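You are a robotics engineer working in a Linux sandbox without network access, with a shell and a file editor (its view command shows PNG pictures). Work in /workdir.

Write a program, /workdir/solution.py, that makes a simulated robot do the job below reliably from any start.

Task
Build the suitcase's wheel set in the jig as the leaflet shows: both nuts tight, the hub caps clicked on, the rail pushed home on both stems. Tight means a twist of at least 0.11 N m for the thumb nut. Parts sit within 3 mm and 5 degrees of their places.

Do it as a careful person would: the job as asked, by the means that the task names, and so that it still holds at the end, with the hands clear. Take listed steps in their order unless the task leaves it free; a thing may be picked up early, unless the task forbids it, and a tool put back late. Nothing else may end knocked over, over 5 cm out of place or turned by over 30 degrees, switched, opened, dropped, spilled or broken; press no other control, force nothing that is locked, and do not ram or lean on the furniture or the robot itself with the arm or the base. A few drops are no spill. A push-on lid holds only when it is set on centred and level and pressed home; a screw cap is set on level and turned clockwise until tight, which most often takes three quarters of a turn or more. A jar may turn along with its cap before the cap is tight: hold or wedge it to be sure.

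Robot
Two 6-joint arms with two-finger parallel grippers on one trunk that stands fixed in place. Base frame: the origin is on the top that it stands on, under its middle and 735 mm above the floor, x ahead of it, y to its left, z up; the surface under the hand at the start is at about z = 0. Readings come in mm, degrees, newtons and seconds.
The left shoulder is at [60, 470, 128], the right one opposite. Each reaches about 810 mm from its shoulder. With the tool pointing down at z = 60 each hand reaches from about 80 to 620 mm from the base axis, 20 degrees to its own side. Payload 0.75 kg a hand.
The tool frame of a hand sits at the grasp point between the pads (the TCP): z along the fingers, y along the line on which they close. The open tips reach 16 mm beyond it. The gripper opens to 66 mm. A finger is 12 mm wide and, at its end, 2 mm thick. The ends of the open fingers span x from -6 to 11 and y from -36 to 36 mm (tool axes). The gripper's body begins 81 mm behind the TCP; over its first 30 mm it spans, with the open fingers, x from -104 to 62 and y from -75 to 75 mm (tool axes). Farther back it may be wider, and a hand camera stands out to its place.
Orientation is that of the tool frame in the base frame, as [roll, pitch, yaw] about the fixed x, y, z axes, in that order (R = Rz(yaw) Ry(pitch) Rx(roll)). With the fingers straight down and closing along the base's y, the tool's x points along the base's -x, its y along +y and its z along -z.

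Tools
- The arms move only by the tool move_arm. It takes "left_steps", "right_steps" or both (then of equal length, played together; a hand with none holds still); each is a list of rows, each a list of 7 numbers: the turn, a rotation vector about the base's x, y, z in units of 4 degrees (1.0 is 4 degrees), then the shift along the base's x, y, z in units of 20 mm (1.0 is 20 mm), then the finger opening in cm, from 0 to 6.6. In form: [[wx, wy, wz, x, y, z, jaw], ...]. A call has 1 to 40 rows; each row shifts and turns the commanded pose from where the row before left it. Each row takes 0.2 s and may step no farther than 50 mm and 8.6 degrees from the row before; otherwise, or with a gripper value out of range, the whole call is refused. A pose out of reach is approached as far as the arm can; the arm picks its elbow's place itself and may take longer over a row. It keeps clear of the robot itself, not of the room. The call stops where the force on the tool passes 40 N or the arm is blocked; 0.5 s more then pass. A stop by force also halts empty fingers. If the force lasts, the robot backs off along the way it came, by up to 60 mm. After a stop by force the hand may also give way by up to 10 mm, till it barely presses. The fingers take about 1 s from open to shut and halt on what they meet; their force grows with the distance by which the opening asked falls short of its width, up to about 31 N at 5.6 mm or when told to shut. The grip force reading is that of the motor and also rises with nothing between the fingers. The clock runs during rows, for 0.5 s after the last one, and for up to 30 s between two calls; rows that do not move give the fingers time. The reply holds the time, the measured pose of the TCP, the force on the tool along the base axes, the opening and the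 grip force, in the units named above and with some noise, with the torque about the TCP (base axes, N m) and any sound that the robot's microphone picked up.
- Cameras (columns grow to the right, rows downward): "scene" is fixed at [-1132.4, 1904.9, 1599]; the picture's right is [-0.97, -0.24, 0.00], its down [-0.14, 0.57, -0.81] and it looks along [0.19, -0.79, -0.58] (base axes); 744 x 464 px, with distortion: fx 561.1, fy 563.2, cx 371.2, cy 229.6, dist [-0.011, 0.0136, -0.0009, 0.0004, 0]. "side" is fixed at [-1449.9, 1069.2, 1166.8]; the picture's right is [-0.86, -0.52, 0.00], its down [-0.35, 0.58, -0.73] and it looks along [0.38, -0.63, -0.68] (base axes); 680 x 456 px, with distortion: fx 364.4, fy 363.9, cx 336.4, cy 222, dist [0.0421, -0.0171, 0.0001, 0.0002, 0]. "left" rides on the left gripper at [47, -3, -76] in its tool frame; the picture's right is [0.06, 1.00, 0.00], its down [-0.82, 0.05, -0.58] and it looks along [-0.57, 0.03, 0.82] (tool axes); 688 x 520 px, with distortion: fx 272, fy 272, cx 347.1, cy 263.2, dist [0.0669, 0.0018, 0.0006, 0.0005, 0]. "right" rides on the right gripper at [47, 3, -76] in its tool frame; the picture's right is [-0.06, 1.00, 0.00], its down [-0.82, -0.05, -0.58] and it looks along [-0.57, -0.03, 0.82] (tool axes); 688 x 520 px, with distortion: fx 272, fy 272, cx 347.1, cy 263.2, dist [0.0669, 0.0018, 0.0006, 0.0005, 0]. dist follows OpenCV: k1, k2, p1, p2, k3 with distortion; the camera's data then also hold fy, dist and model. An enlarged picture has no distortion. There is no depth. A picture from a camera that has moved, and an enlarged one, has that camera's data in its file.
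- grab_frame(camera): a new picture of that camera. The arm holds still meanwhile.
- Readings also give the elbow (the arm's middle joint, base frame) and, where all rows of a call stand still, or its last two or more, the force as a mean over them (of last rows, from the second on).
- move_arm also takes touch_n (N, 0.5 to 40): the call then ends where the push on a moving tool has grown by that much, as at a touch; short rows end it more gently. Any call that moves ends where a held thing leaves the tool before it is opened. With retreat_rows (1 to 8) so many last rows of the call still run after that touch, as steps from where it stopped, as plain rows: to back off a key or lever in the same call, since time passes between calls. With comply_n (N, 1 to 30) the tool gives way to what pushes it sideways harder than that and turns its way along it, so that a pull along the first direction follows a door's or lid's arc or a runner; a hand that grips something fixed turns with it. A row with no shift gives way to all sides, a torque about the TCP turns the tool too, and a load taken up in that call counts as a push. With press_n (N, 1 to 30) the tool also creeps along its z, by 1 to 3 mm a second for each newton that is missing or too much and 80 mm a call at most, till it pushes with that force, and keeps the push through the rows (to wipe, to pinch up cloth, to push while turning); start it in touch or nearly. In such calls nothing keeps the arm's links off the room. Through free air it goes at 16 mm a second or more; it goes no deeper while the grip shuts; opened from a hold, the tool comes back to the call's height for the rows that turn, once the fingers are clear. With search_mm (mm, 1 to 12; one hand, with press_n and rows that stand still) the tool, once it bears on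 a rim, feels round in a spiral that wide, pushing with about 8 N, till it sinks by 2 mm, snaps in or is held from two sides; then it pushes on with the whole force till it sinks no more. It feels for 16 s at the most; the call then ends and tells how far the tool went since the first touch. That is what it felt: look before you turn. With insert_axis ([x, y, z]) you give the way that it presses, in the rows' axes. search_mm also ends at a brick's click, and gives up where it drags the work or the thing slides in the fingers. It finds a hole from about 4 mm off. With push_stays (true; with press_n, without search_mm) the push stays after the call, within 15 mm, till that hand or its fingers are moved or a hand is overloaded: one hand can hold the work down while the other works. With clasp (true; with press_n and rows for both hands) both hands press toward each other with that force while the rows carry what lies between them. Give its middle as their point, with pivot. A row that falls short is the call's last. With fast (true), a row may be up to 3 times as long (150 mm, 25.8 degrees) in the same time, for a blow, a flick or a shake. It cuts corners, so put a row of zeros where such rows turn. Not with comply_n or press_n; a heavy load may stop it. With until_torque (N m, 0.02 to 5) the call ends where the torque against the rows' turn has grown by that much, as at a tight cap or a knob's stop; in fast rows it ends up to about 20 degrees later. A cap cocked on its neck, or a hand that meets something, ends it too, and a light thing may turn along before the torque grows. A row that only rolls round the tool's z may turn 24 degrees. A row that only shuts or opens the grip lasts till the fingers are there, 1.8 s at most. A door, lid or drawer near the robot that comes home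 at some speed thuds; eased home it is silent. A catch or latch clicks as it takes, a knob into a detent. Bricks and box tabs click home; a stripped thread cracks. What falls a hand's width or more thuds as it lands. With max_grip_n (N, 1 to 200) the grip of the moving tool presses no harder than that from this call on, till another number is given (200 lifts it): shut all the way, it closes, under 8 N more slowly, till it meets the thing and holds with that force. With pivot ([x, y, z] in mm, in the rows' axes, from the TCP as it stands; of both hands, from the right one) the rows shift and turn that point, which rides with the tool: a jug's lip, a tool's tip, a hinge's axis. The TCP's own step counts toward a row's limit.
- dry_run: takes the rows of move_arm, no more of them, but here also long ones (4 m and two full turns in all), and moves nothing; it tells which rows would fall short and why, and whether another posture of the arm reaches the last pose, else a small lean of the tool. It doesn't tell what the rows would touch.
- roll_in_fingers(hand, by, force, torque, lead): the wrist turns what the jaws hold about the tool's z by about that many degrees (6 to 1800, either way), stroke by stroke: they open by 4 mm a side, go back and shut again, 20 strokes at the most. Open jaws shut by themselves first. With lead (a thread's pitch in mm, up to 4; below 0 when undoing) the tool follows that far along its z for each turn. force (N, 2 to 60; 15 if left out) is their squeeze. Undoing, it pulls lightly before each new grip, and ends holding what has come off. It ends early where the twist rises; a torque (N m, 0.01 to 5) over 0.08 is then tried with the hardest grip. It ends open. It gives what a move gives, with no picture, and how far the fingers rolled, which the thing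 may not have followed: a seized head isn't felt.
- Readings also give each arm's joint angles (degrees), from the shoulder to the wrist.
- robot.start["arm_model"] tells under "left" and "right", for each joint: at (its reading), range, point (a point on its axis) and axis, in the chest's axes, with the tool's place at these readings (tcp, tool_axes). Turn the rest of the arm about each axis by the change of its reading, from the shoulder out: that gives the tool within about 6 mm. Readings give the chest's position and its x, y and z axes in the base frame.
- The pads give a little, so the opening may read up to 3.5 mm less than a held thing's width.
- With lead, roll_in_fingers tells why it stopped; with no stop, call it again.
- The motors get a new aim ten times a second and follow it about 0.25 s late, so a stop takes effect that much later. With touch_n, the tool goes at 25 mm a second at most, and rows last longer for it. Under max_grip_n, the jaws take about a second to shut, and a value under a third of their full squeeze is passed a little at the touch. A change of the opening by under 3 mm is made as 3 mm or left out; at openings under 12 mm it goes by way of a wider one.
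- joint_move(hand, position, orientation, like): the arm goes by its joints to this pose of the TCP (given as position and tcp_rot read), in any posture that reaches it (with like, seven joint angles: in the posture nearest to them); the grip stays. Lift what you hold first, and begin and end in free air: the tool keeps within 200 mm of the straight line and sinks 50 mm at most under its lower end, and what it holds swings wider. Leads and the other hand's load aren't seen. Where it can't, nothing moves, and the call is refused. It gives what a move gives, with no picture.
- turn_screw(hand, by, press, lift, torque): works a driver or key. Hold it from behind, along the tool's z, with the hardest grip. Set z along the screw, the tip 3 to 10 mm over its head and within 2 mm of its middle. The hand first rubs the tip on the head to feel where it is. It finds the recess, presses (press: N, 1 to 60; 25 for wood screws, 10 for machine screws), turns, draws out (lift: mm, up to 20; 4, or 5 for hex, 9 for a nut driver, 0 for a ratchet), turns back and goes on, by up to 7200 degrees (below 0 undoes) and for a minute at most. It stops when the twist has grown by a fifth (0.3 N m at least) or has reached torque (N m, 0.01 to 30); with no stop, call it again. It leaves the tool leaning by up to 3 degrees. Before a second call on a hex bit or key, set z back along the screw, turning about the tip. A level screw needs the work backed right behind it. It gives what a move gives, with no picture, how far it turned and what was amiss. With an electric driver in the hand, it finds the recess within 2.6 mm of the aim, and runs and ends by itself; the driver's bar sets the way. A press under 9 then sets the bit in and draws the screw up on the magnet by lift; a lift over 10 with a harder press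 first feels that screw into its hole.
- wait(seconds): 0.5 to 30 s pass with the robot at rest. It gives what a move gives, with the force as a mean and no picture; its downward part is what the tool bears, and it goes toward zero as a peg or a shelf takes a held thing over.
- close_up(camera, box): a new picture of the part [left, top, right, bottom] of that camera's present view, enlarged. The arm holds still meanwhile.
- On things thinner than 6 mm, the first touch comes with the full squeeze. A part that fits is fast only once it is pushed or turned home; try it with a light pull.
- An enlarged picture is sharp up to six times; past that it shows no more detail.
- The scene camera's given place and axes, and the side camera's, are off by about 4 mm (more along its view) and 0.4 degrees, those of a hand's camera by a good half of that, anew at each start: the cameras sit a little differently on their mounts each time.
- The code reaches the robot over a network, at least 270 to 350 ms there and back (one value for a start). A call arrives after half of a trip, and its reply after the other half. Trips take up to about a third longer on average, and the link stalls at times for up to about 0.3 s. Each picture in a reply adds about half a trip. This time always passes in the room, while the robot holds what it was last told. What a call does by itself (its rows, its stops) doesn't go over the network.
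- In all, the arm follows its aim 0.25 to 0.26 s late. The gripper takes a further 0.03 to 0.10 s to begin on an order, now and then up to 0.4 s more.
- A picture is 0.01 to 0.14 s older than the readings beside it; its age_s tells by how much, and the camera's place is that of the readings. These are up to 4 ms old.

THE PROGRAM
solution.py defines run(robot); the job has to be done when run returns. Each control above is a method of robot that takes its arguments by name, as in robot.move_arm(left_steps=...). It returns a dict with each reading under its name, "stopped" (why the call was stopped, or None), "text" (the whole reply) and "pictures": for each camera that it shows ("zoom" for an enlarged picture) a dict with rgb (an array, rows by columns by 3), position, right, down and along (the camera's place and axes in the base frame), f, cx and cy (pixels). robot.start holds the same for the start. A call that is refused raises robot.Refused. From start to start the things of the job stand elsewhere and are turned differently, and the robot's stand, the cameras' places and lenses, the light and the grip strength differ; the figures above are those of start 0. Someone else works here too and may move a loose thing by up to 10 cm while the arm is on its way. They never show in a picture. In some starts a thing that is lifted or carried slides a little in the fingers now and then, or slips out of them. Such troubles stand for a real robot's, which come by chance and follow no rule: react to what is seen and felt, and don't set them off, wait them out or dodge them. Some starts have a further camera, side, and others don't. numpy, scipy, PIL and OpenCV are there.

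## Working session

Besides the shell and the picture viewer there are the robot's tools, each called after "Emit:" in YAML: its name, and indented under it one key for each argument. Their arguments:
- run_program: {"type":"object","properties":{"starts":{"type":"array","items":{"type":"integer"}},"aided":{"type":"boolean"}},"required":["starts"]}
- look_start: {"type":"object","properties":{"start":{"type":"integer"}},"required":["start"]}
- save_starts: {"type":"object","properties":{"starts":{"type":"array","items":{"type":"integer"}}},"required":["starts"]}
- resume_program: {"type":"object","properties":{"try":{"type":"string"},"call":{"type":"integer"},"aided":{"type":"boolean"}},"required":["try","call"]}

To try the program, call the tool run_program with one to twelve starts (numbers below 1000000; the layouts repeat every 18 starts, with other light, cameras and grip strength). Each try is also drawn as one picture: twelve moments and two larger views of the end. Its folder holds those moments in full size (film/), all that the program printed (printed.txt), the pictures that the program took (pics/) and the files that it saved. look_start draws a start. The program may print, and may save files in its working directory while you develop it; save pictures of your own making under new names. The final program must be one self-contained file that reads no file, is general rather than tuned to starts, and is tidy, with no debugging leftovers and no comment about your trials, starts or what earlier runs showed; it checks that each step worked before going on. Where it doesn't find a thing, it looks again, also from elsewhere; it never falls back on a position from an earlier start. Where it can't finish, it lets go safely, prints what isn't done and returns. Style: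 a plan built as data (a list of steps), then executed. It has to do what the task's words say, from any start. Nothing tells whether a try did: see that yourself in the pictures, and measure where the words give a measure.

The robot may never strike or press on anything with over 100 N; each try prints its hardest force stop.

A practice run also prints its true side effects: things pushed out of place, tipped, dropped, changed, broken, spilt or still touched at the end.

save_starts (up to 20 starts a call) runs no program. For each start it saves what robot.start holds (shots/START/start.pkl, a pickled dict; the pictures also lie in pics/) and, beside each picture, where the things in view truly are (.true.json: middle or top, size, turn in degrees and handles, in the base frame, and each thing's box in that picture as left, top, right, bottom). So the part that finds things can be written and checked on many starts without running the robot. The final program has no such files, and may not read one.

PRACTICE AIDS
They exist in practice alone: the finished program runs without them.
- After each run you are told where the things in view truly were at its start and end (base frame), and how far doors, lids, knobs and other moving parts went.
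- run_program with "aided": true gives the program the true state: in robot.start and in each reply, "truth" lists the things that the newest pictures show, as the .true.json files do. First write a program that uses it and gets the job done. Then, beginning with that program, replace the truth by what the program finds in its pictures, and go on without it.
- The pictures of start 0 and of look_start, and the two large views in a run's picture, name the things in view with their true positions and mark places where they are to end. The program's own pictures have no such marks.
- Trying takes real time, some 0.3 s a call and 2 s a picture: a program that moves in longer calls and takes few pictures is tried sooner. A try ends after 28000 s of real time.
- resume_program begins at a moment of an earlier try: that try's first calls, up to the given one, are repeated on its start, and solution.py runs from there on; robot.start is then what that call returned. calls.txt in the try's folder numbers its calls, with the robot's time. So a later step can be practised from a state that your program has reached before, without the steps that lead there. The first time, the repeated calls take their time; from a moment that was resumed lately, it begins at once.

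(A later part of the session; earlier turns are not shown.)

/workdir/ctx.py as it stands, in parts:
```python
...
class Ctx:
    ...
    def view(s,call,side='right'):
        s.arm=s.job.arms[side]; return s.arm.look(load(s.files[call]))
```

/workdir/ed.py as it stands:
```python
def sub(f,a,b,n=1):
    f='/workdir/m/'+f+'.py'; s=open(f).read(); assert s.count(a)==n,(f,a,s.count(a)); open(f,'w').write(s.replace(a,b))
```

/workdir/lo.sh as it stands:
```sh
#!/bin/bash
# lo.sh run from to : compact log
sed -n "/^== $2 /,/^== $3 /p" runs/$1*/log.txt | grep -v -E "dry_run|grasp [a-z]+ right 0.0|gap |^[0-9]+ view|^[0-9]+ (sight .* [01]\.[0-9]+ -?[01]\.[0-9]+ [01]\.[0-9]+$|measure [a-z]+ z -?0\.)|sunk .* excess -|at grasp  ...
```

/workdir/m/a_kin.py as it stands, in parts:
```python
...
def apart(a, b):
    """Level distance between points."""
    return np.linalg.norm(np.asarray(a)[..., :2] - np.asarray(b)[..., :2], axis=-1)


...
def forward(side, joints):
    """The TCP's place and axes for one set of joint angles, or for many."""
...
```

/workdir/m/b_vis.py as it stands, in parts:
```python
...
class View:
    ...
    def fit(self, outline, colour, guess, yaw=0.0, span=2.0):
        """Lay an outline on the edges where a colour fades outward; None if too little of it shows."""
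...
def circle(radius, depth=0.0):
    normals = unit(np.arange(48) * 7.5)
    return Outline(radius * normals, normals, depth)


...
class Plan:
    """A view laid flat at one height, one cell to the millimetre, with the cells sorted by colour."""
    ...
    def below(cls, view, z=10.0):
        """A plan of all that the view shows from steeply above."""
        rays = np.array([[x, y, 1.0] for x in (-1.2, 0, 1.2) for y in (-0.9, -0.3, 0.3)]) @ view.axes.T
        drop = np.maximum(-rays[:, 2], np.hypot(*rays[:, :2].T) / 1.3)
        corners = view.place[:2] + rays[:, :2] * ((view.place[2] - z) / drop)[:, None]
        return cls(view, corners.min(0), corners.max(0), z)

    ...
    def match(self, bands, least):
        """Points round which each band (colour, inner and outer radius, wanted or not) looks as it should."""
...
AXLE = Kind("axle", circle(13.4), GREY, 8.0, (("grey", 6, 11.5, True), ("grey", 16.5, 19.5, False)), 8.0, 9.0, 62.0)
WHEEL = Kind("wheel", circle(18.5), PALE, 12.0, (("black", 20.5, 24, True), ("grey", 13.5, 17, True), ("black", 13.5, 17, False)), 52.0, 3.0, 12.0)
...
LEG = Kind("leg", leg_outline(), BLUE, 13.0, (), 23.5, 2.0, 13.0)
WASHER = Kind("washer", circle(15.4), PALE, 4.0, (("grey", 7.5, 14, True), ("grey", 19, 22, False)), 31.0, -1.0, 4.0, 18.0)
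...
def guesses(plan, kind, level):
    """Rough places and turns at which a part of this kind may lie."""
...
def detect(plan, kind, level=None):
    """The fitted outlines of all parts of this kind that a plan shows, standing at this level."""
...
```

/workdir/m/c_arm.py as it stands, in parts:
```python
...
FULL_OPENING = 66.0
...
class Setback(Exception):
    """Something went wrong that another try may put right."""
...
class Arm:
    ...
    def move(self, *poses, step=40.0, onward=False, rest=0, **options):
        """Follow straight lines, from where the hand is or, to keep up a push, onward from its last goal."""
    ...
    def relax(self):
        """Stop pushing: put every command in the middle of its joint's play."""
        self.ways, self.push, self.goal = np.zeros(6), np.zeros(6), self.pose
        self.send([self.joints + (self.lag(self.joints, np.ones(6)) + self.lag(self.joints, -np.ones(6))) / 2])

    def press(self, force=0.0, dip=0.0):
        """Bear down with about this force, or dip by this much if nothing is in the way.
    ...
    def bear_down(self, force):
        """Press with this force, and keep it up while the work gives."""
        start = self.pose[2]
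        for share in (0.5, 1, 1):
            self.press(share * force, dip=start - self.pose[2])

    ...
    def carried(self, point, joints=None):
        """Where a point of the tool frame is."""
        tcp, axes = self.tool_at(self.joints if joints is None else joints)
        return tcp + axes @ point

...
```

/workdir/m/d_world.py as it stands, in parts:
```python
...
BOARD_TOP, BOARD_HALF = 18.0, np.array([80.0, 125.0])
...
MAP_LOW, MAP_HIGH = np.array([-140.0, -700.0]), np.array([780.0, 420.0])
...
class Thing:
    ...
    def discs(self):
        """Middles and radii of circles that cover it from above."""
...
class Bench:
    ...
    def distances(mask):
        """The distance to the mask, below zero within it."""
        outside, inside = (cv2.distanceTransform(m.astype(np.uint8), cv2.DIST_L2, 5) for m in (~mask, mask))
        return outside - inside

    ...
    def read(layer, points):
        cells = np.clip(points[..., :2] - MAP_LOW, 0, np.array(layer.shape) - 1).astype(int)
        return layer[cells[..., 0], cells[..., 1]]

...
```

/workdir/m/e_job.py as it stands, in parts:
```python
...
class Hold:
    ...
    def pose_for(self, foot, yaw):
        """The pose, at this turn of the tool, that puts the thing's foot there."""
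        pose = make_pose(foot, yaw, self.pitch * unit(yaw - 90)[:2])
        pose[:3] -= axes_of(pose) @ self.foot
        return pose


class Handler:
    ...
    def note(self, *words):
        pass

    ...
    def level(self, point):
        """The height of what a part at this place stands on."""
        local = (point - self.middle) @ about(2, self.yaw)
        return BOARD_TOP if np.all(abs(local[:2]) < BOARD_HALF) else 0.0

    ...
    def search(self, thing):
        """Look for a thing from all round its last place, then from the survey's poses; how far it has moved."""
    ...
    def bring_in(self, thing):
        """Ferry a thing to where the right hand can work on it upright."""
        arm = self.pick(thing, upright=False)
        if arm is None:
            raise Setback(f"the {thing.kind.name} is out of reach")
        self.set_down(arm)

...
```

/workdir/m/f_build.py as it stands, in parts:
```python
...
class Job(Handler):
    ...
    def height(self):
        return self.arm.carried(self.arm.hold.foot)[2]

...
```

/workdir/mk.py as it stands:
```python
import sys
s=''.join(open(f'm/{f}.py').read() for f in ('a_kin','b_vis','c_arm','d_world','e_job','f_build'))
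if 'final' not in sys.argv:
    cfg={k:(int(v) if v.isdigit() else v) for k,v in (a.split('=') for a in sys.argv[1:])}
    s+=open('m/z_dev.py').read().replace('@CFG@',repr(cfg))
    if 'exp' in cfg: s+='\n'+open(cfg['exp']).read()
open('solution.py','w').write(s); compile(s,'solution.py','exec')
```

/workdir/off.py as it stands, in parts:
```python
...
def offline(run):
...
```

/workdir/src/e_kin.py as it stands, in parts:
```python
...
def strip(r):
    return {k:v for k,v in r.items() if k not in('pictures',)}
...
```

```bash
cd /workdir && ./lo.sh 044_start53 2 3 230 | head -40; echo; ./lo.sh 044_start46 10 12 170 | head -90
```

```text
== 2 axle 2 in its pocket (call 140, t 274, cpu 39)
140 grasp axle right 2.07 [180.11 0.]
152 sight axle [ 602.47 -272.78] 172.64 0.45 0.85
152 grasp axle right 9.81 [29.98 27. 29.98]
165 sight axle [ 430.37 -255.19] 172.99 0.60 0.77
165 grasp axle right 2.07 [180.11 0.]
175 sight axle [ 623.47 -273.39] 193.95 0.41 0.67
175 grasp axle right 9.79 [129.24 20. -50.76]
  #177 move_arm: stopped in row 31 (right hand): the force on the tool passed its limit at 48 N (the readings are from after the stop); the commanded pose is now the measured one
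177 SETBACK the right arm stopped short: stopped in row 31 (right hand): the force on the tool passed its limit at 48 N (the readings are from after the stop); the commanded pose is now the measured one
179 grasp axle right 10.06 [-50.76 20. -50.76]
  #180 move_arm: stopped in row 28 (right hand): the force on the tool passed its limit at 50 N (the readings are from after the stop); the commanded pose is now the measured one
180 SETBACK the right arm stopped short: stopped in row 28 (right hand): the force on the tool passed its limit at 50 N (the readings are from after the stop); the commanded pose is now the measured one
182 grasp axle right 10.20 [129.24 27. -50.76]
193 sight axle [ 430.21 -255.18] 194.11 0.56 0.77
193 grasp axle right 2.33 [180.12 0.]
216 set down [ 324.65 -416.01 24.15 11.56 0.04 -0.2 ]
238 measure axle z 39.39 ([ 0.09 -0.09] 0.00 -0.06 0.44 2.70)
241 engaged [ 1.31 -0.3 0.26]
242 dipped [ 1.31 -0.22 0.3 ]
243 stirred [-0.39 0.13 -1.16]
245 twisted [-0.29 0.1 -2.05]
247 twisted [-0.13 0.15 -2.33]
249 twisted [-0.12 -0.31 -6.13]
258 measure axle z 12.00 ([0. 0.31] 0.05 0.88 9.78)
260 measure axle z 12.00 ([0.04 0.16] 0.13 1.00 12.57)
    truth axle[375,-94,43]z[12.0,74.0]t0
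260 inspect axle [ 0.05 0.24 -0.12] -0.00
== 3 lower bearing 1 (call 261, t 550, cpu 43)

== 10 upper wheel 1 (call 530, t 918, cpu 43)
546 measure wheel z 92.79 ([-0.48 -0.04] 0.00 -0.32 0.71 57.60)
546 SETBACK the wheel has tilted in the fingers
547 set down [ 444.44 -452.21 17.91 2.68 -0. 0.09]
  #569 move_arm: stopped in row 6 (right hand): the held thing left the tool; the commanded pose is now the measured one
569 SETBACK the right arm stopped short: stopped in row 6 (right hand): the held thing left the tool; the commanded pose is now the measured one
575 sight wheel [ 447.61 -449.44] 2.97 0.30 1.00
583 measure wheel z 93.54 ([-0.12 -0.07] 0.25 1.00 57.83)
588 engaged [-0.66 0.85 0.28]
589 dipped [-1.27 0.13 -5.32]
590 sunk 62.00 excess 0.69 off [-0.48 0.95 -0.08 0.23 0.19] [-0. -0. 3.]
591 sunk 45.50 excess 1.00 off [-0.46 0.75 0.06 0.34 -0. ] [ 1. -0. 4.]
598 measure bearing z 46.00 ([0.53 0.34] 0.00 -0.07 0.83 42.49)
600 measure bearing z 46.00 ([0.44 0.48] 0.00 -0.07 1.00 37.44)
    truth wheel[375,-244,26]z[20.0,32.0]t0 bearing[375,-244,53]z[46.0,59.0]t0 bearing[374,-244,27]z[20.0,33.0]t0 wheel[375,-244,52]z[46.0,58.0]t0
600 inspect bearing [0.42 0.41 0.24] 0.00
== 11 upper bearing 2 (call 601, t 1026, cpu 44)
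601 grasp wheel left 1.30 [-37.58 20. -37.58]
615 set down [190.34 19.93 18.41 -73.79 -18.96 -5.51]
624 grasp bearing right 0.50 [69.08 0.]
642 measure bearing z 33.41 ([-0.73 -1.7] 0.00 -0.39 1.00 27.26)
648 engaged [ 0.47 -0.11 1.49]
649 dipped [ 0.47 -0.12 1.39]
650 stirred [ 0.94 -0.81 -0.68]
653 borne [ 1.04 -0.51 -1.38]
657 measure bearing z 28.74 ([0.01 0.08] 0.00 -0.41 1.00 29.28)
665 engaged [1.18 0.58 0.09]
666 dipped [ 0.62 -0.61 -1.6 ]
667 stirred [ 0.3 0.66 -1.99]
670 borne [ 0.5 1.06 -2.19]
672 sunk 7.00 excess 0.99 off [ 0.1 1.4 0.11 0.33 -0.09] [-1. -3. 13.]
    truth bearing[186,23,13]z[6.0,20.0]t2 wheel[186,22,6]z[0.0,12.0]t0
679 pride [ 0.08 -0.03 8.71] -0.27 1.00 36.23
687 pressed 22 [ 0.25 -1.35 -9.19 -0.14 -0.84 0.33] [-1. -6. 29.]
    truth bearing[186,23,7]z[0.0,13.0]t0 wheel[186,22,6]z[0.0,12.0]t0
691 pride [ 0.15 -0.05 1.63] -0.77 1.00 37.37
  #697 move_arm: stopped in row 6 (right hand): the force on the tool passed its limit at 40 N (the readings are from after the stop); the commanded pose is now the measu
697 SETBACK the right arm stopped short: stopped in row 6 (right hand): the force on the tool passed its limit at 40 N (the readings are from after the stop); the command
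    truth bearing[186,23,7]z[0.0,13.0]t0 wheel[186,22,6]z[0.0,12.0]t0
702 pride [ 0.14 -0.05 1.68] -0.74 1.00 39.15
710 pressed 22 [ 0.2 -0.75 -2.26 0.2 -0.27 0.16] [-2. -6. 34.]
    truth bearing[186,23,7]z[0.0,13.0]t0 wheel[186,22,6]z[0.0,12.0]t0
714 pride [ 0.15 -0.05 1.69] -0.74 1.00 39.35
  #720 move_arm: stopped in row 6 (right hand): the force on the tool passed its limit at 42 N (the readings are from after the stop); the commanded pose is now the measu
720 SETBACK the right arm stopped short: stopped in row 6 (right hand): the force on the tool passed its limit at 42 N (the readings are from after the stop); the command
    truth bearing[186,23,7]z[0.0,13.0]t0 wheel[186,22,6]z[0.0,12.0]t0
725 pride [ 0.14 -0.05 1.64] -0.73 1.00 39.55
735 pressed 22 [-0.24 -1.19 -2.02 0.39 -0.47 0.21] [-2. -6. 34.]
    truth bearing[186,23,7]z[0.0,13.0]t0 wheel[186,22,6]z[0.0,12.0]t0
739 pride [ 0.15 -0.05 1.65] -0.75 1.00 40.37
  #746 move_arm: stopped in row 6 (right hand): the force on the tool passed its limit at 44 N (the readings are from after the stop); the commanded pose is now the measu
746 SETBACK the right arm stopped short: stopped in row 6 (right hand): the force on the tool passed its limit at 44 N (the readings are from after the stop); the command
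754 sight wheel [201.45 17.69] 9.01 0.17 1.00
    truth bearing[195,21,7]z[0.0,13.0]t0 wheel[195,21,6]z[0.0,12.0]t0
756 pride [0.34 0.58 0.2 ] -0.74 1.00 38.51
== 12 upper wheel 2 (call 757, t 1294, cpu 45)
```

```bash
cd /workdir && for p in "46 566 571" "49 395 400" "49 893 898" "52 708 713" "53 174 178" "51 218 221"; do set -- $p; echo "-- $1"; awk -v a=$2 -v b=$3 '$1+0>=a && $1+0<=b' runs/044_start$1/calls.txt | cut -c1-210; done; ./lo.sh 044_start49 16 17 140 | tail -32
```

```text
-- 46
566 973.0 s move_arm
567 974.5 s move_arm
568 974.8 s close_up
569 977.5 s move_arm
570 978.8 s move_arm
571 980.5 s move_arm
-- 49
395 673.8 s move_arm
396 674.2 s close_up
397 674.9 s dry_run
398 677.4 s move_arm
399 678.6 s move_arm
400 680.3 s move_arm
-- 49
893 1678.9 s move_arm
894 1680.4 s move_arm
895 1681.8 s move_arm
896 1684.2 s move_arm
897 1685.8 s move_arm
898 1687.9 s move_arm
-- 52
708 1194.2 s move_arm
709 1195.8 s move_arm
710 1196.2 s close_up
711 1199.1 s move_arm
712 1200.3 s move_arm
713 1202.0 s move_arm
-- 53
174 360.1 s move_arm
175 360.5 s grab_frame
176 362.0 s joint_move
177 369.1 s move_arm
178 370.4 s move_arm
-- 51
218 417.0 s move_arm
219 419.1 s move_arm
220 420.6 s move_arm
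221 422.0 s move_arm
== 16 thumb nut 2 (call 823, t 1456, cpu 47)
837 measure nut z 97.39 ([-0.19 -0.] -0.21 0.77 18.85)
842 engaged [-0.34 0.19 0.36]
843 dipped [-1.26 -0.23 -3.46]
844 sunk 70.00 excess 0.40 off [-0.6 -0.5 0.05 -0.31 0.31] [5. 6. 9.]
854 stroke [ -0.17 0.13 0.26 -308.9 -0.09 0.05] 24.30 0.01
859 stroke [ -0.66 -0.23 -0.09 -309.32 0.01 0.15] 24.00 0.04
864 stroke [ -0.87 -0.04 -0.82 -309.03 -0. 0.03] 24.30 0.03
869 stroke [ -0.85 0.26 -0.79 -309.24 0.08 0.03] 24.00 0.07
874 stroke [ -0.32 0.53 -0.97 -309.26 0.25 -0.12] 24.00 0.00
879 stroke [ -0.51 0.54 -1.54 -309.28 0.34 -0.15] 24.60 0.01
  #884 move_arm: stopped in row 14 (right hand): the torque grew by the amount asked; the commanded pose is now the measured one
884 stroke [ -0.34 -0.27 -1.42 -104.32 0.17 -0.23] 24.00 -0.01
  #896 move_arm: stopped in row 3 (right hand): the held thing left the tool; the commanded pose is now the measured one
896 SETBACK the right arm stopped short: stopped in row 3 (right hand): the held thing left the tool; the commanded pose is now the measured
  #905 move_arm: stopped in row 4 (right hand): the torque grew by the amount asked; the commanded pose is now the measured one
905 stroke [ -0.29 -1.22 -3.61 -19.26 -0.28 0.1 ] 24.00 0.00
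909 creep [-0.04 0.16 0.22 0.2 ]
914 measure nut z 63.50 ([-0.19 -0.6] 0.00 -0.11 0.71 28.09)
916 measure nut z 63.50 ([-0.27 -0.07] -0.25 0.88 28.64)
    truth bearing[375,-94,53]z[46.0,59.0]t0 washer[375,-94,61]z[59.0,63.0]t0 wheel[376,-94,52]z[46.0,58.0]t0 wheel[375,-94,26]z[20.0,32.0]t0
916 inspect nut [-0.32 -0.32 -0.33] -0.00
== 17 hub cap 1 (call 917, t 1719, cpu 48)
```

```bash
cd /workdir && ls runs/044_start53/pics | awk -F_ '$1>=140 && $1<=195' | grep png | tr '\n' ' '; cat pc.py
```

```text
151_zoom.png 165_zoom.png 168_zoom.png 173_right.png 177_right.png 180_right.png 182_right.png 186_right.png 189_right.png 193_right.png 195_right.png """python pc.py RUNDIR cols gain call call ... -> v/a.png"""
import sys,glob,os,cv2,numpy as np
def files(run):
    calls=[l.split() for l in open(run+'/calls.txt') if l.split()[-1] in('grab_frame','close_up')]
    fs=sorted([f for f in glob.glob(run+'/pics/*.png') if not os.path.basename(f).startswith('000')],key=lambda p:int(os.path.basename(p).split('_')[0]))
    return dict(zip([int(c[0]) for c in calls][-len(fs):],fs))
if __name__=='__main__':
    cols,gain=int(sys.argv[2]),float(sys.argv[3]); ims=[]; run=sys.argv[1]; m=files(run)
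    for c in sys.argv[4:]:
        if '/' in c: run=c; m=files(run); continue
        k=min(m,key=lambda k:abs(k-int(c))); im=cv2.imread(m[k]); im=cv2.resize(np.clip(im*gain,0,255).astype(np.uint8),(688,520))
        cv2.putText(im,f'{run[-7:]} {k}',(5,25),0,0.8,(0,255,255),2); ims.append(im)
    ims+=[ims[0]*0]*(-len(ims)%cols); out=np.vstack([np.hstack(ims[i:i+cols]) for i in range(0,len(ims),cols)])
    s=min(1,1380/out.shape[1]); os.path.exists('v/a.png') and os.remove('v/a.png'); cv2.imwrite('v/a.png',cv2.resize(out,None,fx=s,fy=s,interpolation=cv2.INTER_AREA))
```

```bash
cd /workdir && python pc.py runs/044_start53 2 1.3 143 152 175 193 && awk '$1+0>=140 && $1+0<=193 && /grab/' runs/044_start53/calls.txt | tr '\n' ' '; grep -E "^right (17[4-9]|18[01]) " runs/044_start53/moves.txt | cut -c1-130
```

```text
144 283.4 s grab_frame 147 291.4 s grab_frame 150 297.4 s grab_frame 152 305.1 s grab_frame 155 311.7 s grab_frame 158 320.0 s grab_frame 161 325.5 s grab_frame 163 328.6 s grab_frame 165 332.8 s grab_frame 167 338.9 s grab_frame 171 348.1 s grab_frame 173 353.0 s grab_frame 175 360.5 s grab_frame 184 387.4 s grab_frame 186 391.6 s grab_frame 189 397.3 s grab_frame 191 400.4 s grab_frame 193 404.3 s grab_frame right 174 40.594 12.778 83.879 -4.292 81.961 -94.205 24.278 12.673 83.966 -3.81 82.196 89.221 24.143 12.298 83.647 -3.764 82.167 8
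right 178 31.175 46.4 36.957 -24.082 88.665 -103.141 31.143 46.322 36.92 -23.993 88.82 -103.124 31.175 46.4 36.957 -24.082 88.665 
right 181 31.201 47.119 36.306 -23.972 89.115 76.192 31.208 46.975 36.354 -23.911 89.367 76.252 31.201 47.119 36.306 -23.972 89.11
```

View /workdir/v/a.png

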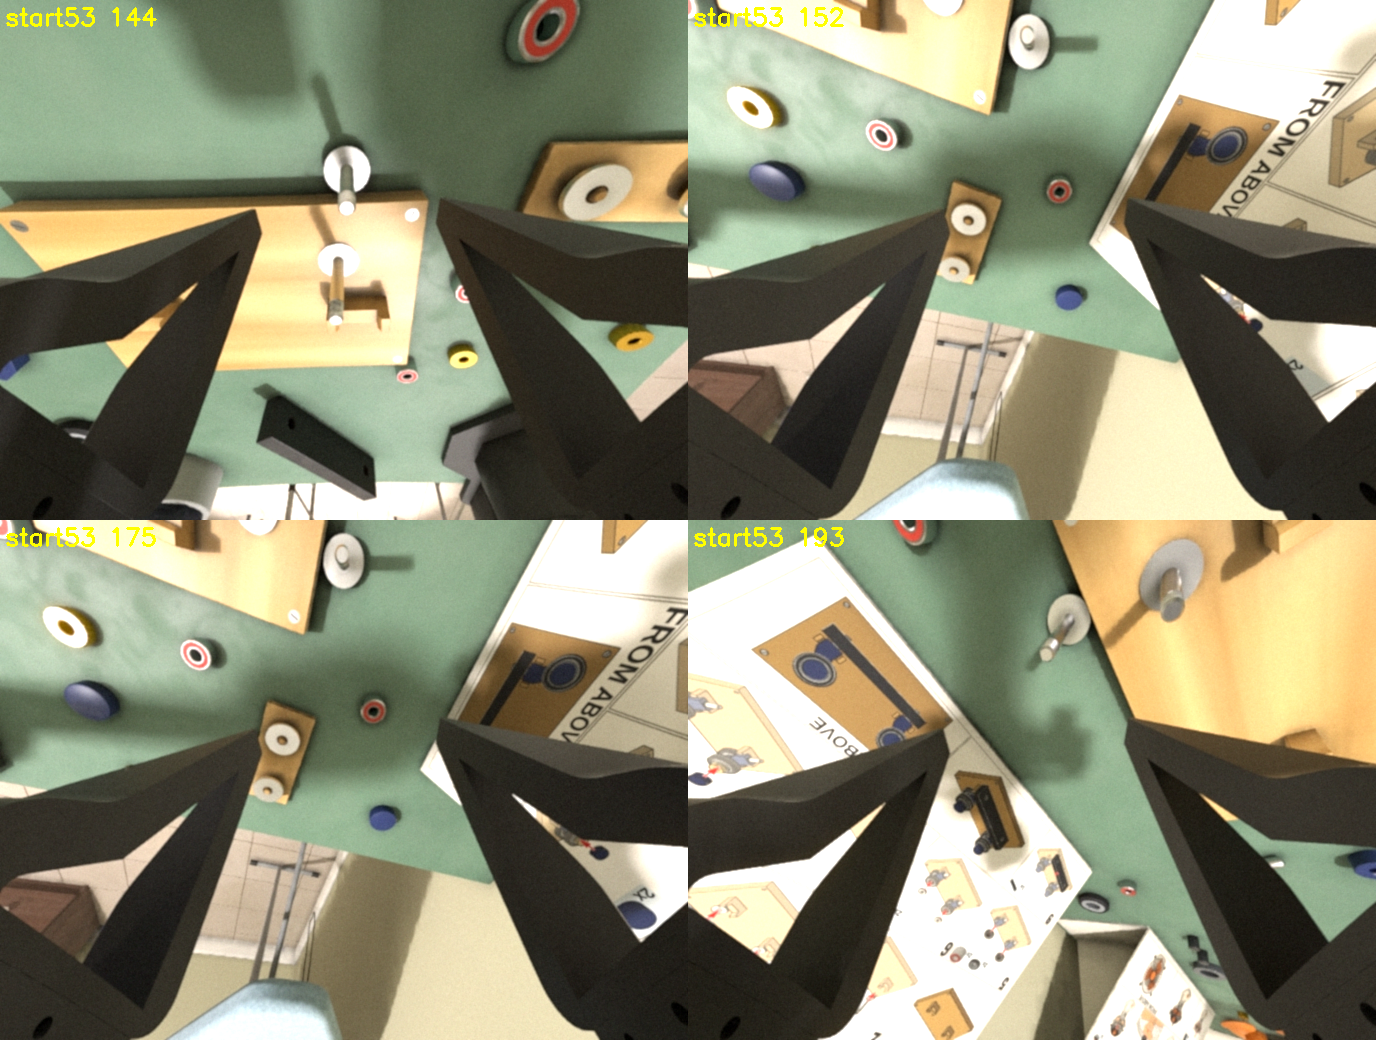

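```bash
cd /workdir && cat ctx.py | head -40; cat > t5.py <<'EOF'
import re,glob,collections,numpy as np
D=collections.defaultdict(list)
for f in sorted(glob.glob('runs/03[35]_start*/log.txt')+glob.glob('runs/04[4-9]_start*/log.txt')):
    step=None
    L=open(f).read().split('\n')
    for i,l in enumerate(L):
        m=re.match(r'== \d+ (.*?) \d',l)
        if m: step=m[1]; n=0
        m=re.match(r'(\d+) engaged \[(.*)\]',l)
        if m:
            e=np.array(m[2].split(),float); m2=re.match(r'(\d+) dipped \[(.*)\]',L[i+1])
            if m2: D[step].append((n,*e,*np.array(m2[2].split(),float),f[5:8]+'_'+f[14:16]+'#'+m[1]))
            n+=1
for k in ('lower wheel','upper wheel','leg','washer'):
    v=D[k]; a=np.array([x[:7] for x in v]); first=a[a[:,0]==0]
    print(k,'first',len(first),'ok',np.sum(first[:,6]<-2),'depth pct',np.percentile(first[:,6],[5,25,50,75,95]).round(1))
    for x in v:
        if x[6]>-3 and x[0]<2: print('   ',x[0],np.round(x[1:7],1),x[7])
EOF
python t5.py | cut -c1-100
```

```text
import sys,gzip
sys.argv=sys.argv
exec(open('/workdir/off.py').read().split("if __name__")[0])
from pc import files
exec(open('/workdir/m/z_dev.py').read().replace('@CFG@','{}').split('def run(robot)')[0].split('import pickle',1)[1].join(['import pickle','']))
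Handler.note=lambda s,*w: None
class Ctx:
    def __init__(s,run,step=1):
        s.run=run; r=Fake(run); s.job=Job(r); restore(s.job,f'{run}/state{step}.pkl.gz'); s.files=files(run); s.log=open(run+'/log.txt').read().split('\n')
    def view(s,call,side='right'):
        s.arm=s.job.arms[side]; return s.arm.look(load(s.files[call]))
lower wheel first 54 ok 52 depth pct [-6.9 -5.9 -4.9 -3.9 -2.6]
    0 [-0.7  3.   1.1 -0.7  3.   1. ] 033_24#319
    0 [ 0.3  0.8  0.5 -0.2  1.3 -2.4] 033_26#325
    0 [ 0.5  1.1  2.2  0.   0.6 -2.9] 035_37#340
    0 [-0.5 -1.  -0.6 -0.4 -3.4 -1.8] 044_54#356
    1 [-0.2  0.6  3.8  0.5  1.   3.3] 044_54#364
    0 [ 0.6  0.4  1.8  0.  -0.2 -2.7] 044_55#323
upper wheel first 47 ok 46 depth pct [-6.4 -5.8 -4.9 -3.9 -2.8]
    0 [-0.2 -1.6  1.3 -0.4 -2.4 -2.7] 033_23#820
    0 [ 1.1  1.   0.1  0.7  1.2 -2.6] 035_24#619
    0 [1.1 1.  1.1 1.2 1.  1.1] 044_51#652
leg first 48 ok 44 depth pct [-7.9 -6.2 -5.1 -4.5  0.9]
    0 [-0.2  0.1  0.6 -0.1 -0.   0.6] 033_19#447
    1 [0.  0.5 0.2 0.2 0.5 0.2] 033_19#459
    0 [0.  0.2 1.6 0.1 0.3 1.6] 033_23#356
    1 [0.  0.4 2.  0.1 0.4 2. ] 033_23#365
    0 [ 0.1 -0.9  1.5  0.2 -0.9  1.5] 033_23#463
    1 [0.6 0.2 1.7 0.7 0.3 1.7] 033_23#471
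    0 [-1.9  1.1  1.1 -1.9  1.1  1.1] 033_24#462
    1 [0.9 0.6 6.2 0.9 0.6 6.1] 033_26#453
    1 [0.8 1.2 6.2 0.6 1.2 6.1] 033_27#439
washer first 46 ok 44 depth pct [-7.  -6.  -5.  -4.  -2.2]
    0 [-1.5 -0.2  1.3 -1.2 -0.3 -0.2] 033_23#868
    0 [-1.2 -1.9  1.2 -1.  -1.8 -0. ] 033_24#792
    0 [-0.5  1.3  0.7 -0.5  2.4 -2.1] 035_32#786
    0 [-0.6  1.1  1.1 -0.8  0.2 -2.7] 044_51#699
    0 [-0.3  0.3  1.9 -0.6  0.2 -2.4] 044_54#783
```

```bash
cd /workdir && cat > t6.py <<'EOF'
import re,glob,numpy as np
exec(open('m/a_kin.py').read())
for f in sorted(glob.glob('runs/0[1-9]*_start*/log.txt')):
    L=open(f).read().split('\n'); kind=None
    try: M=[l.split() for l in open(f[:-7]+'moves.txt')]
    except Exception: continue
    for i,l in enumerate(L):
        m=re.match(r'\d+ grasp (\w+) (\w+)',l)
        if m: kind,side=m[1],m[2]
        m=re.match(r'\s+#(\d+) move_arm: stopped in row (\d+) \((\w+) hand\): the held thing left',l)
        if m:
            n=int(m[1]); nxt=[x for x in M if int(x[1])>n and x[0]==m[3]][:1]; prv=[x for x in M if int(x[1])<n and x[0]==m[3]][-1:]
            z=[forward(m[3],np.array(x[a:a+6],float))[0].round().tolist() for x,a in ((prv[0],8),(nxt[0],2))] if nxt and prv else None
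            after=[x for x in L[i+1:i+14] if re.search('sight|TILTED|heard',x)][:2]
            print(f[5:8],f[14:-8],n,kind,'row',m[2],z,[a.strip()[:70] for a in after])
EOF
python t6.py | cut -c1-230
```

```text
028 0 832 nut row 7 [[376.0, -238.0, 81.0], [381.0, -240.0, 83.0]] ['837 sight nut [ 456.27 -251.24 0. ] 0.39 -0.09 1.00']
028 0 912 nut row 8 [[375.0, -237.0, 83.0], [377.0, -240.0, 84.0]] ['967 sight nut [ 345.92 -162.62 18. ] 22.24 0.20 0.85', '1031 sight nut [ 346.11 -162.76 18. ] 0.23 0.26 0.88']
029 0 817 nut row 4 None []
029 0 818 nut row 1 None []
033 19 524 leg row 8 [[195.0, -99.0, 15.0], [195.0, -99.0, 144.0]] ['550 sight leg [ 66.85 -150.02 0. ] 137.86 -0.20 0.81', '557 sight leg [ 66.57 -150.95 0. ] 0.96 0.16 0.75']
033 22 757 nut row 1 [[380.0, -245.0, 83.0], [382.0, -244.0, 87.0]] ['784 sight nut [ 174.8 -123.34 0. ] 0.70 -0.11 1.00']
033 26 223 wheel row 10 [[197.0, -99.0, 145.0], [337.0, -210.0, 147.0]] ['228 sight wheel [ 303.65 -184.87 18. ] 47.28 0.20 1.00', '231 sight wheel [ 303.74 -184.81 18. ] 0.11 0.25 1.00']
033 26 759 nut row 7 [[221.0, -357.0, 18.0], [221.0, -357.0, 127.0]] ['766 sight nut [ 217.83 -402.69 0. ] 43.93 -0.13 1.00', '770 sight nut [ 217.58 -402.68 0. ] 0.24 -0.14 1.00']
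035 23 296 wheel row 12 [[381.0, -244.0, 56.0], [377.0, -245.0, 40.0]] ['TILTED 302 axle[385,-224,25]z[6.0,43.0]t95 wheel[293,-202,44]z[7.0,80.']
035 24 786 nut row 29 [[376.0, -94.0, 94.0], [379.0, -96.0, 90.0]] []
035 24 880 nut row 2 [[374.0, -95.0, 90.0], [375.0, -95.0, 91.0]] []
035 32 286 wheel row 6 [[472.0, -229.0, 21.0], [474.0, -230.0, 111.0]] ['292 sight bearing [ 495.41 -231.19 0. ] 21.38 -0.03 1.00', '295 sight bearing [ 495.13 -231.5 0. ] 0.42 -0.03 1.00']
035 32 918 nut row 3 [[376.0, -245.0, 82.0], [375.0, -246.0, 85.0]] ['951 sight nut [ 254.21 -454.66 0. ] 0.10 -0.11 1.00']
044 46 569 wheel row 6 [[445.0, -444.0, 19.0], [446.0, -444.0, 119.0]] ['575 sight wheel [ 447.61 -449.44 0. ] 2.97 0.30 1.00']
044 46 962 nut row 6 [[168.0, -54.0, 14.0], [167.0, -53.0, 108.0]] ['969 sight nut [155.21 -59.19 0. ] 19.35 -0.17 1.00', '973 sight nut [155.15 -59.26 0. ] 0.09 -0.19 1.00']
044 49 398 leg row 6 [[558.0, 126.0, 21.0], [544.0, 134.0, 112.0]] ['404 sight leg [542. 133.58 0. ] 11.24 -0.12 0.77', '406 sight leg [541.81 133.57 0. ] 0.19 -0.10 0.77']
044 49 896 nut row 3 [[381.0, -98.0, 79.0], [381.0, -98.0, 81.0]] ['921 sight cap [ 459.74 -514.59 0. ] 1.02 -0.06 0.85']
044 51 817 nut row 3 [[377.0, -248.0, 85.0], [377.0, -247.0, 86.0]] ['842 sight nut [ 471.19 -320.45 0. ] 0.15 -0.11 1.00']
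044 52 711 nut row 8 [[141.0, -261.0, 17.0], [143.0, -261.0, 141.0]] ['717 sight nut [ 115.87 -251.59 0. ] 22.70 -0.10 1.00', '721 sight nut [ 115.69 -251.41 0. ] 0.26 -0.08 1.00']
044 53 959 nut row 3 [[377.0, -93.0, 83.0], [377.0, -91.0, 83.0]] ['986 sight cap [ 249.24 -411.78 0. ] 0.27 -0.31 0.79']
```

```bash
cd /workdir && cat > t7.py <<'EOF'
exec(open('ctx.py').read())
c=Ctx('runs/044_start53',2)
print('other at phantom',c.job.bench.read(c.job.bench.other,np.array([[602,-273.,0],[623,-273,0]])))
for call in (144,147,150,152,155,165,167,171,173,175):
    v=c.view(call); pl=Plan.below(v)
    out=[]
    for p,y in guesses(pl,AXLE,0):
        f=v.fit(AXLE.outline,AXLE.colour,[*p[:2],8],0,2.5)
        out.append((p[:2].round().tolist(),f and (round(f.growth,2),round(f.share,2))))
    f=v.fit(AXLE.outline,AXLE.colour,[430.3,-255.2,8],0,2.5)
    print(call,out,'| direct',f and (f.centre.round(1),round(f.growth,2),round(f.share,2)))
EOF
python t7.py 2>&1 | cut -c1-260; grep -h "sight axle" runs/0[34]*/log.txt | awk '{print $(NF-1)}' | sort -n | awk '{a[NR]=$1} END{print NR,a[1],a[int(NR*.1)],a[int(NR/2)],a[int(NR*.9)],a[NR]}'
```

```text
other at phantom [  1.   -13.59]
144 [([408.0, -403.0], (np.float64(3.36), np.float64(0.88))), ([430.0, -255.0], (np.float64(1.37), np.float64(0.79)))] | direct (array([ 429.7, -255.2,    8. ]), np.float64(1.37), np.float64(0.79))
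147 [([430.0, -254.0], (np.float64(1.0), np.float64(0.96))), ([702.0, -89.0], (np.float64(-0.53), np.float64(0.42)))] | direct (array([ 429.9, -254.7,    8. ]), np.float64(0.99), np.float64(0.98))
150 [([220.0, -305.0], (np.float64(-1.43), np.float64(1.0))), ([245.0, -356.0], (np.float64(-0.73), np.float64(1.0))), ([325.0, -224.0], (np.float64(-1.45), np.float64(0.33))), ([373.0, -246.0], (np.float64(1.38), np.float64(0.9))), ([430.0, -255.0], (np.float
152 [([245.0, -357.0], (np.float64(-0.71), np.float64(1.0))), ([278.0, -327.0], (np.float64(1.29), np.float64(0.5))), ([334.0, -346.0], (np.float64(-1.47), np.float64(1.0))), ([415.0, -467.0], (np.float64(-0.06), np.float64(0.31))), ([416.0, -397.0], (np.float
155 [([589.0, -263.0], (np.float64(-0.06), np.float64(0.25))), ([591.0, -346.0], (np.float64(-1.0), np.float64(0.27)))] | direct None
165 [([375.0, -243.0], (np.float64(0.87), np.float64(0.85))), ([430.0, -255.0], (np.float64(0.6), np.float64(0.77))), ([603.0, -279.0], (np.float64(-2.58), np.float64(0.5))), ([604.0, -350.0], (np.float64(-2.46), np.float64(0.46)))] | direct (array([ 430.4, -2
167 [([408.0, -404.0], (np.float64(3.4), np.float64(0.92))), ([430.0, -255.0], (np.float64(1.29), np.float64(0.79)))] | direct (array([ 429.7, -255.2,    8. ]), np.float64(1.29), np.float64(0.79))
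171 [([430.0, -255.0], (np.float64(0.97), np.float64(1.0)))] | direct (array([ 430. , -254.9,    8. ]), np.float64(0.97), np.float64(1.0))
173 [([220.0, -306.0], (np.float64(-1.45), np.float64(1.0))), ([245.0, -356.0], (np.float64(-0.8), np.float64(1.0))), ([326.0, -224.0], (np.float64(-2.23), np.float64(0.44))), ([373.0, -246.0], (np.float64(1.45), np.float64(0.9))), ([430.0, -255.0], (np.float6
175 [([246.0, -357.0], (np.float64(-0.73), np.float64(1.0))), ([280.0, -327.0], (np.float64(1.06), np.float64(0.29))), ([333.0, -345.0], (np.float64(-1.48), np.float64(1.0))), ([337.0, -345.0], (np.float64(-1.48), np.float64(1.0))), ([414.0, -466.0], (np.float
76 0.24 0.28 0.43 0.59 0.70
```

```bash
cd /workdir && cat > t8.py <<'EOF'
exec(open('ctx.py').read())
print(forward('right',np.array([31.175,46.4,36.957,-24.082,88.665,-103.141]))[0])
ims=[]
for s in (53,46,51):
    c=Ctx(f'runs/044_start{s}',1); b=c.job.bench
    im=np.zeros(b.other.shape+(3,),np.uint8); im[b.other<0]=(200,200,200); im[b.wood<0]=(40,120,200)
    for t in b.things:
        for m,r in zip(*t.discs()): cv2.circle(im,(m[:2]-MAP_LOW)[::-1].astype(int).tolist(),int(r),(0,255,0),1)
    for x in (500,600,700): cv2.line(im,(0,int(x-MAP_LOW[0])),(30,int(x-MAP_LOW[0])),(0,0,255),2)
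    cv2.circle(im,(int(-273-MAP_LOW[1]),int(602-MAP_LOW[0])),6,(0,0,255),-1)
    ims.append(cv2.resize(im[::-1,::-1],None,fx=0.5,fy=0.5,interpolation=cv2.INTER_AREA))
im=cv2.imread('runs/044_start53/pics/000_scene.png') if os.path.exists('runs/044_start53/pics/000_scene.png') else ims[0]*0
ims.append(cv2.resize(im,ims[0].shape[1::-1]))
os.remove('v/a.png'); cv2.imwrite('v/a.png',np.vstack([np.hstack(ims[:2]),np.hstack(ims[2:])]))
EOF
python t8.py
```

```text
[ 600.2 -238.4  145.9]
```

View /workdir/v/a.png

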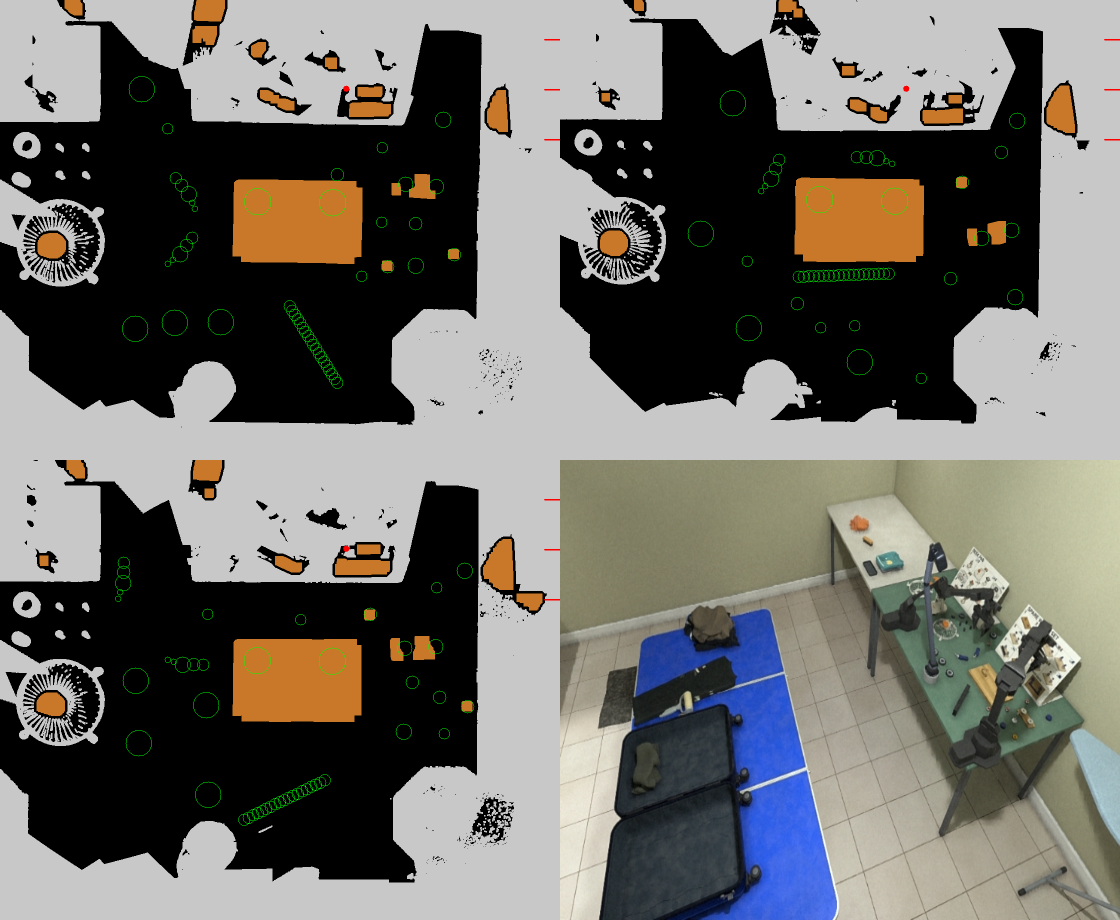

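```bash
cd /workdir && for s in 45 46 47 48 49 51 54; do echo "-- $s"; grep -B3 -A5 -m1 "is not in the fingers" runs/044_start$s/log.txt | grep -E "at grasp|gap|sight" | cut -c1-120; done; ./lo.sh 044_start51 3 4 150 | grep -B6 -A3 "out of reach"; ./lo.sh 044_start51 18 19 120 | head -30
```

```text
-- 45
409 sight leg [265.38 16.83 0. ] 1.84 0.20 0.98
414 at grasp [ 0.29 0.53 1.27 -0.12 0.53 0.03]
415 gap 0.00 [ 0.27 -0.18 0.75 -0.12 0.43 -0.01]
423 sight leg [183.16 39.11 0. ] 85.19 -0.93 0.96
427 sight leg [184.4 38.54 0. ] 1.37 0.19 1.00
-- 46
266 sight bearing [ 128.19 -169.32 0. ] 0.25 -0.05 1.00
270 at grasp [-0.53 0.49 1.13 -0.43 0.71 0.27]
271 gap 0.00 [-0.64 0.09 0.73 -0.43 0.61 0.3 ]
278 sight bearing [ 105.01 -215.82 0. ] 51.95 -0.11 1.00
-- 47
243 sight bearing [ 469.75 -284.2 0. ] 0.37 0.00 1.00
248 at grasp [-0.62 -1.03 0.88 -0.34 0.16 -0.32]
249 gap 0.00 [-1.02 -1.23 0.38 -0.34 0.16 -0.32]
262 sight bearing [ 477.29 -358.02 0. ] 74.20 0.04 1.00
-- 48
397 sight leg [262.23 19.33 0. ] 1.83 -0.09 0.79
405 at grasp [ 0.76 1.84 0.45 0.05 0.68 -0.07]
406 gap 0.00 [ 0.48 1.51 -1.43 0.05 0.59 -0.12]
414 sight leg [177.53 32.82 0. ] 85.77 -0.68 0.75
418 sight leg [177.15 33.93 0. ] 1.17 -0.11 0.83
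-- 49
159 sight bearing [135.61 -31.93 0. ] 0.53 -0.04 1.00
162 at grasp [-0.18 -0.53 -0.13 -0.15 0.1 -0.01]
163 gap 0.00 [-0.2 -0.82 -0.94 -0.15 0.01 0. ]
169 sight bearing [165.68 43.82 0. ] 81.50 -0.03 1.00
-- 51
431 sight wheel [213.71 142.05 0. ] 0.31 0.24 1.00
434 at grasp [-0.15 -0.72 -0.67 0.02 0.02 -0.09]
435 gap 0.00 [-0.15 -0.12 -2.28 0.01 0.02 -0.09]
440 sight wheel [176.28 190.41 0. ] 61.15 0.24 0.85
443 sight wheel [176.64 190.28 0. ] 0.39 0.25 1.00
450 at grasp [-0.09 0.23 0.61 0.23 -0.88 0.02]
-- 54
161 sight bearing [ 447.59 -194.74 0. ] 0.19 -0.00 1.00
166 at grasp [ 1.49 1.53 1.48 0.34 0.37 -0.89]
167 gap 0.00 [-0.04 0.67 -0.32 0.35 0.09 -0.47]
176 sight bearing [ 466.15 -148.34 0. ] 49.97 0.04 1.00
196 measure bearing z 35.34 ([-0.16 -1.] 0.00 -0.44 1.00 14.85)
200 engaged [-1.48 0.66 -0.31]
201 dipped [-1.5 0.41 -2.52]
203 sunk 7.00 excess 1.10 off [-1.13 1.22 -0.2 0.21 0.15] [ 1. -3. 15.]
    truth bearing[106,6,13]z[6.0,20.0]t3 wheel[106,5,6]z[0.0,12.0]t0
210 pride [-0.32 -0.02 8. ] -0.04 1.00 28.30
  #220 move_arm: right hand out of reach, approached as far as the arm can: row 3 (row 3: the arm would meet the robot's body; short by 6.0 mm and 1.0
220 SETBACK the right arm stopped short: out of reach
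    truth bearing[101,2,7]z[0.0,13.0]t0 wheel[102,2,6]z[0.0,12.0]t0
225 pride [-0.4 -0.06 0.03] -0.75 1.00 34.11
== 4 lower wheel 1 (call 226, t 430, cpu 40)
== 18 hub cap 2 (call 970, t 1853, cpu 47)
970 grasp cap right 0.21 [-64.49 0.]
983 measure cap z 92.07 ([-2.48 -0.36] 0.00 -0.28 0.44 8.97)
986 engaged [ 0.95 -0.53 3.55]
987 dipped [ 1.25 -0.63 3.05]
988 stirred [ 1.77 -0.83 2.16]
992 measure cap z 93.94 ([-0.93 -0.04] -0.58 0.69 10.28)
1001 engaged [0.14 1.27 2.22]
1002 dipped [-0.16 1.01 1.21]
1003 stirred [ 0.05 1.38 -0.3 ]
1007 measure cap z 92.10 ([-0.43 0.22] -0.69 0.44 9.68)
1009 engaged [-0.47 0.4 1.87]
1010 dipped [-0.67 0.49 1.67]
1011 stirred [ 0.27 0.06 -0.54]
1015 measure cap z 91.37 ([-1.37 -0.04] 0.00 -1.00 0.40 10.56)
1019 engaged [0.89 0.79 3.11]
1020 dipped [0.99 0.79 2.91]
1021 stirred [1.3 0.78 2.3 ]
1023 SETBACK the cap does not go in
1024 set down [266.31 20.96 15.44 67.23 0.29 -0.12]
1038 sight cap [265. 20.2] 2.68 -0.23 0.88
1047 measure cap z 93.63 ([-0.19 -0.27] 0.07 0.54 9.89)
1053 engaged [-0.27 -0.28 -1.39]
1054 dipped [ 1.13 -1.59 -1.89]
1055 stirred [ 0.8 -1.07 -3.29]
1057 sunk 65.00 excess 1.43 off [ 0.13 0.4 0.41 0.12 -0.47] [-1. -1. 10.]
  #1069 move_arm: heard: snap
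1069 pressed 10 [-0.9 0.41 -1.17 -0.1 0.08 0.03] [-6. -5. 14.]
== 19 rail behind the stems (call 1072, t 2050, cpu 48)
```

```bash
cd /workdir && cat > p3.py <<'EOF'
from ed import sub
sub('b_vis', '''abs(fit.growth) < (0.7 if kind is AXLE else 1.1) and all''', '''abs(fit.growth - kind.bloom) < 1.1 and all''')
sub('b_vis', '''    foot: float = 0.0  # height of the foot where the part is laid out
''', '''    foot: float = 0.0  # height of the foot where the part is laid out
    bloom: float = 0.0  # how much wider its shine makes it look
''')
sub('b_vis', '''8.0, 9.0, 62.0)''', '''8.0, 9.0, 62.0, bloom=0.75)''')
sub('d_world', '''        self.wood, self.other = self.distances(wooden),''', '''        self.cover = cv2.blur((table < 0.5 * seen).astype(np.float32), (121, 121))  # high on large things, such as the leaflet
        self.wood, self.other = self.distances(wooden),''')
sub('e_job', '''        fits = [fit for level in {0, BOARD_TOP, thing.foot[2]} for fit in detect(plan, kind, level)
                if level == (thing.foot[2] if apart(fit.centre, thing.foot) < 8 else self.level(fit.centre))
''', '''        fits = [fit for level in {0, BOARD_TOP, thing.foot[2]} for fit in detect(plan, kind, level)
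                if (level == thing.foot[2] if apart(fit.centre, thing.foot) < 8 else self.may_stand(fit.centre, level))
''')
sub('e_job', '''    def sight(self, plan, thing):''', '''    def may_stand(self, point, level):
        return level == self.level(point) and (level > 0 or self.bench.read(self.bench.cover, point) < 0.55)

    def sight(self, plan, thing):''')
sub('f_build', '''        for force in forces:
            if not until():
                arm.bear_down(force)
                self.note("pressed", force, arm.pose - pose, np.round(arm.reply["right_contact_force"]))
''', '''        with suppress(Setback):  # a stop on force only ends the push
            for force in forces:
                if not until():
                    arm.bear_down(force)
                    self.note("pressed", force, arm.pose - pose, np.round(arm.reply["right_contact_force"]))
''')
sub('a_kin', "from dataclasses import dataclass\n", "from contextlib import suppress\nfrom dataclasses import dataclass\n")
sub('f_build', "28 if pressed_from else 22", "25 if pressed_from else 22")
sub('f_build', '''        for _ in range(6):
            arm.opening = FULL_OPENING''', '''        for _ in range(5):
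            arm.opening = FULL_OPENING''')
sub('f_build', '''        raise Setback("the bearing does not go home")''', '''        self.bring_in(wheel)
        raise Setback("the bearing does not go home")''')
sub('f_build', '''            if stir and self.height() > rim - 2.5:''', '''            if kind in (WHEEL, LEG, WASHER) and rim - 3 < self.height() < rim - 1:  # caught askew on the tip
                arm.relax()
                arm.move(hold.pose_for(target - [0, 0, 3], yaw), step=2)
                arm.press(dip=5)
                self.note("righted", arm.carried(hold.foot) - target)
            if stir and self.height() > rim - 2.5:''')
sub('z_dev', "    if 'played' not in", "    if not hasattr(job.bench, 'cover'): job.bench.cover = job.bench.other * 0\n    if 'played' not in")
EOF
python p3.py && cat > t8.py <<'EOF'
exec(open('ctx.py').read())
for s in (53,46):
    job=offline(f'runs/044_start{s}') if 0 else None
    import io,contextlib
    with contextlib.redirect_stdout(io.StringIO()): job=offline(f'runs/044_start{s}')
    b=job.bench
    print([(t.kind.name,round(float(b.read(b.cover,t.foot)),2)) for t in b.things])
    print([round(float(b.read(b.cover,np.array(p,float))),2) for p in ((602,-273,0),(623,-273,0),(590,-330,0),(560,-300,0),(540,-200,0),(510,-200,0))])
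EOF
python t8.py
```

```text
[('cap', 0.1), ('nut', 0.16), ('nut', 0.15), ('bearing', 0.23), ('rail', 0.19), ('axle', 0.12), ('bearing', 0.25), ('washer', 0.29), ('washer', 0.31), ('axle', 0.42), ('bearing', 0.17), ('wheel', 0.14), ('cap', 0.07), ('wheel', 0.15), ('leg', 0.15), ('wheel', 0.15), ('leg', 0.13), ('bearing', 0.09), ('wheel', 0.13), ('castor', 0.9), ('castor', 0.79)]
[1.0, 1.0, 0.99, 0.74, 0.56, 0.32]
[('cap', 0.45), ('bearing', 0.04), ('axle', 0.06), ('washer', 0.3), ('washer', 0.32), ('wheel', 0.13), ('bearing', 0.07), ('rail', 0.56), ('nut', 0.04), ('bearing', 0.08), ('axle', 0.11), ('nut', 0.16), ('cap', 0.24), ('leg', 0.34), ('wheel', 0.14), ('bearing', 0.03), ('leg', 0.19), ('wheel', 0.12), ('wheel', 0.13), ('castor', 0.86), ('castor', 0.78)]
[1.0, 1.0, 1.0, 0.85, 0.68, 0.57]
```

```bash
cd /workdir && sed -i 's/self.bench.cover, point) < 0.55/self.bench.cover, point) < 0.7/' m/e_job.py && python mk.py && du -sh runs && df -h . | tail -1
```

```text
4.1G	runs
/dev/vda        252G  5.6G   76G   7% /
```

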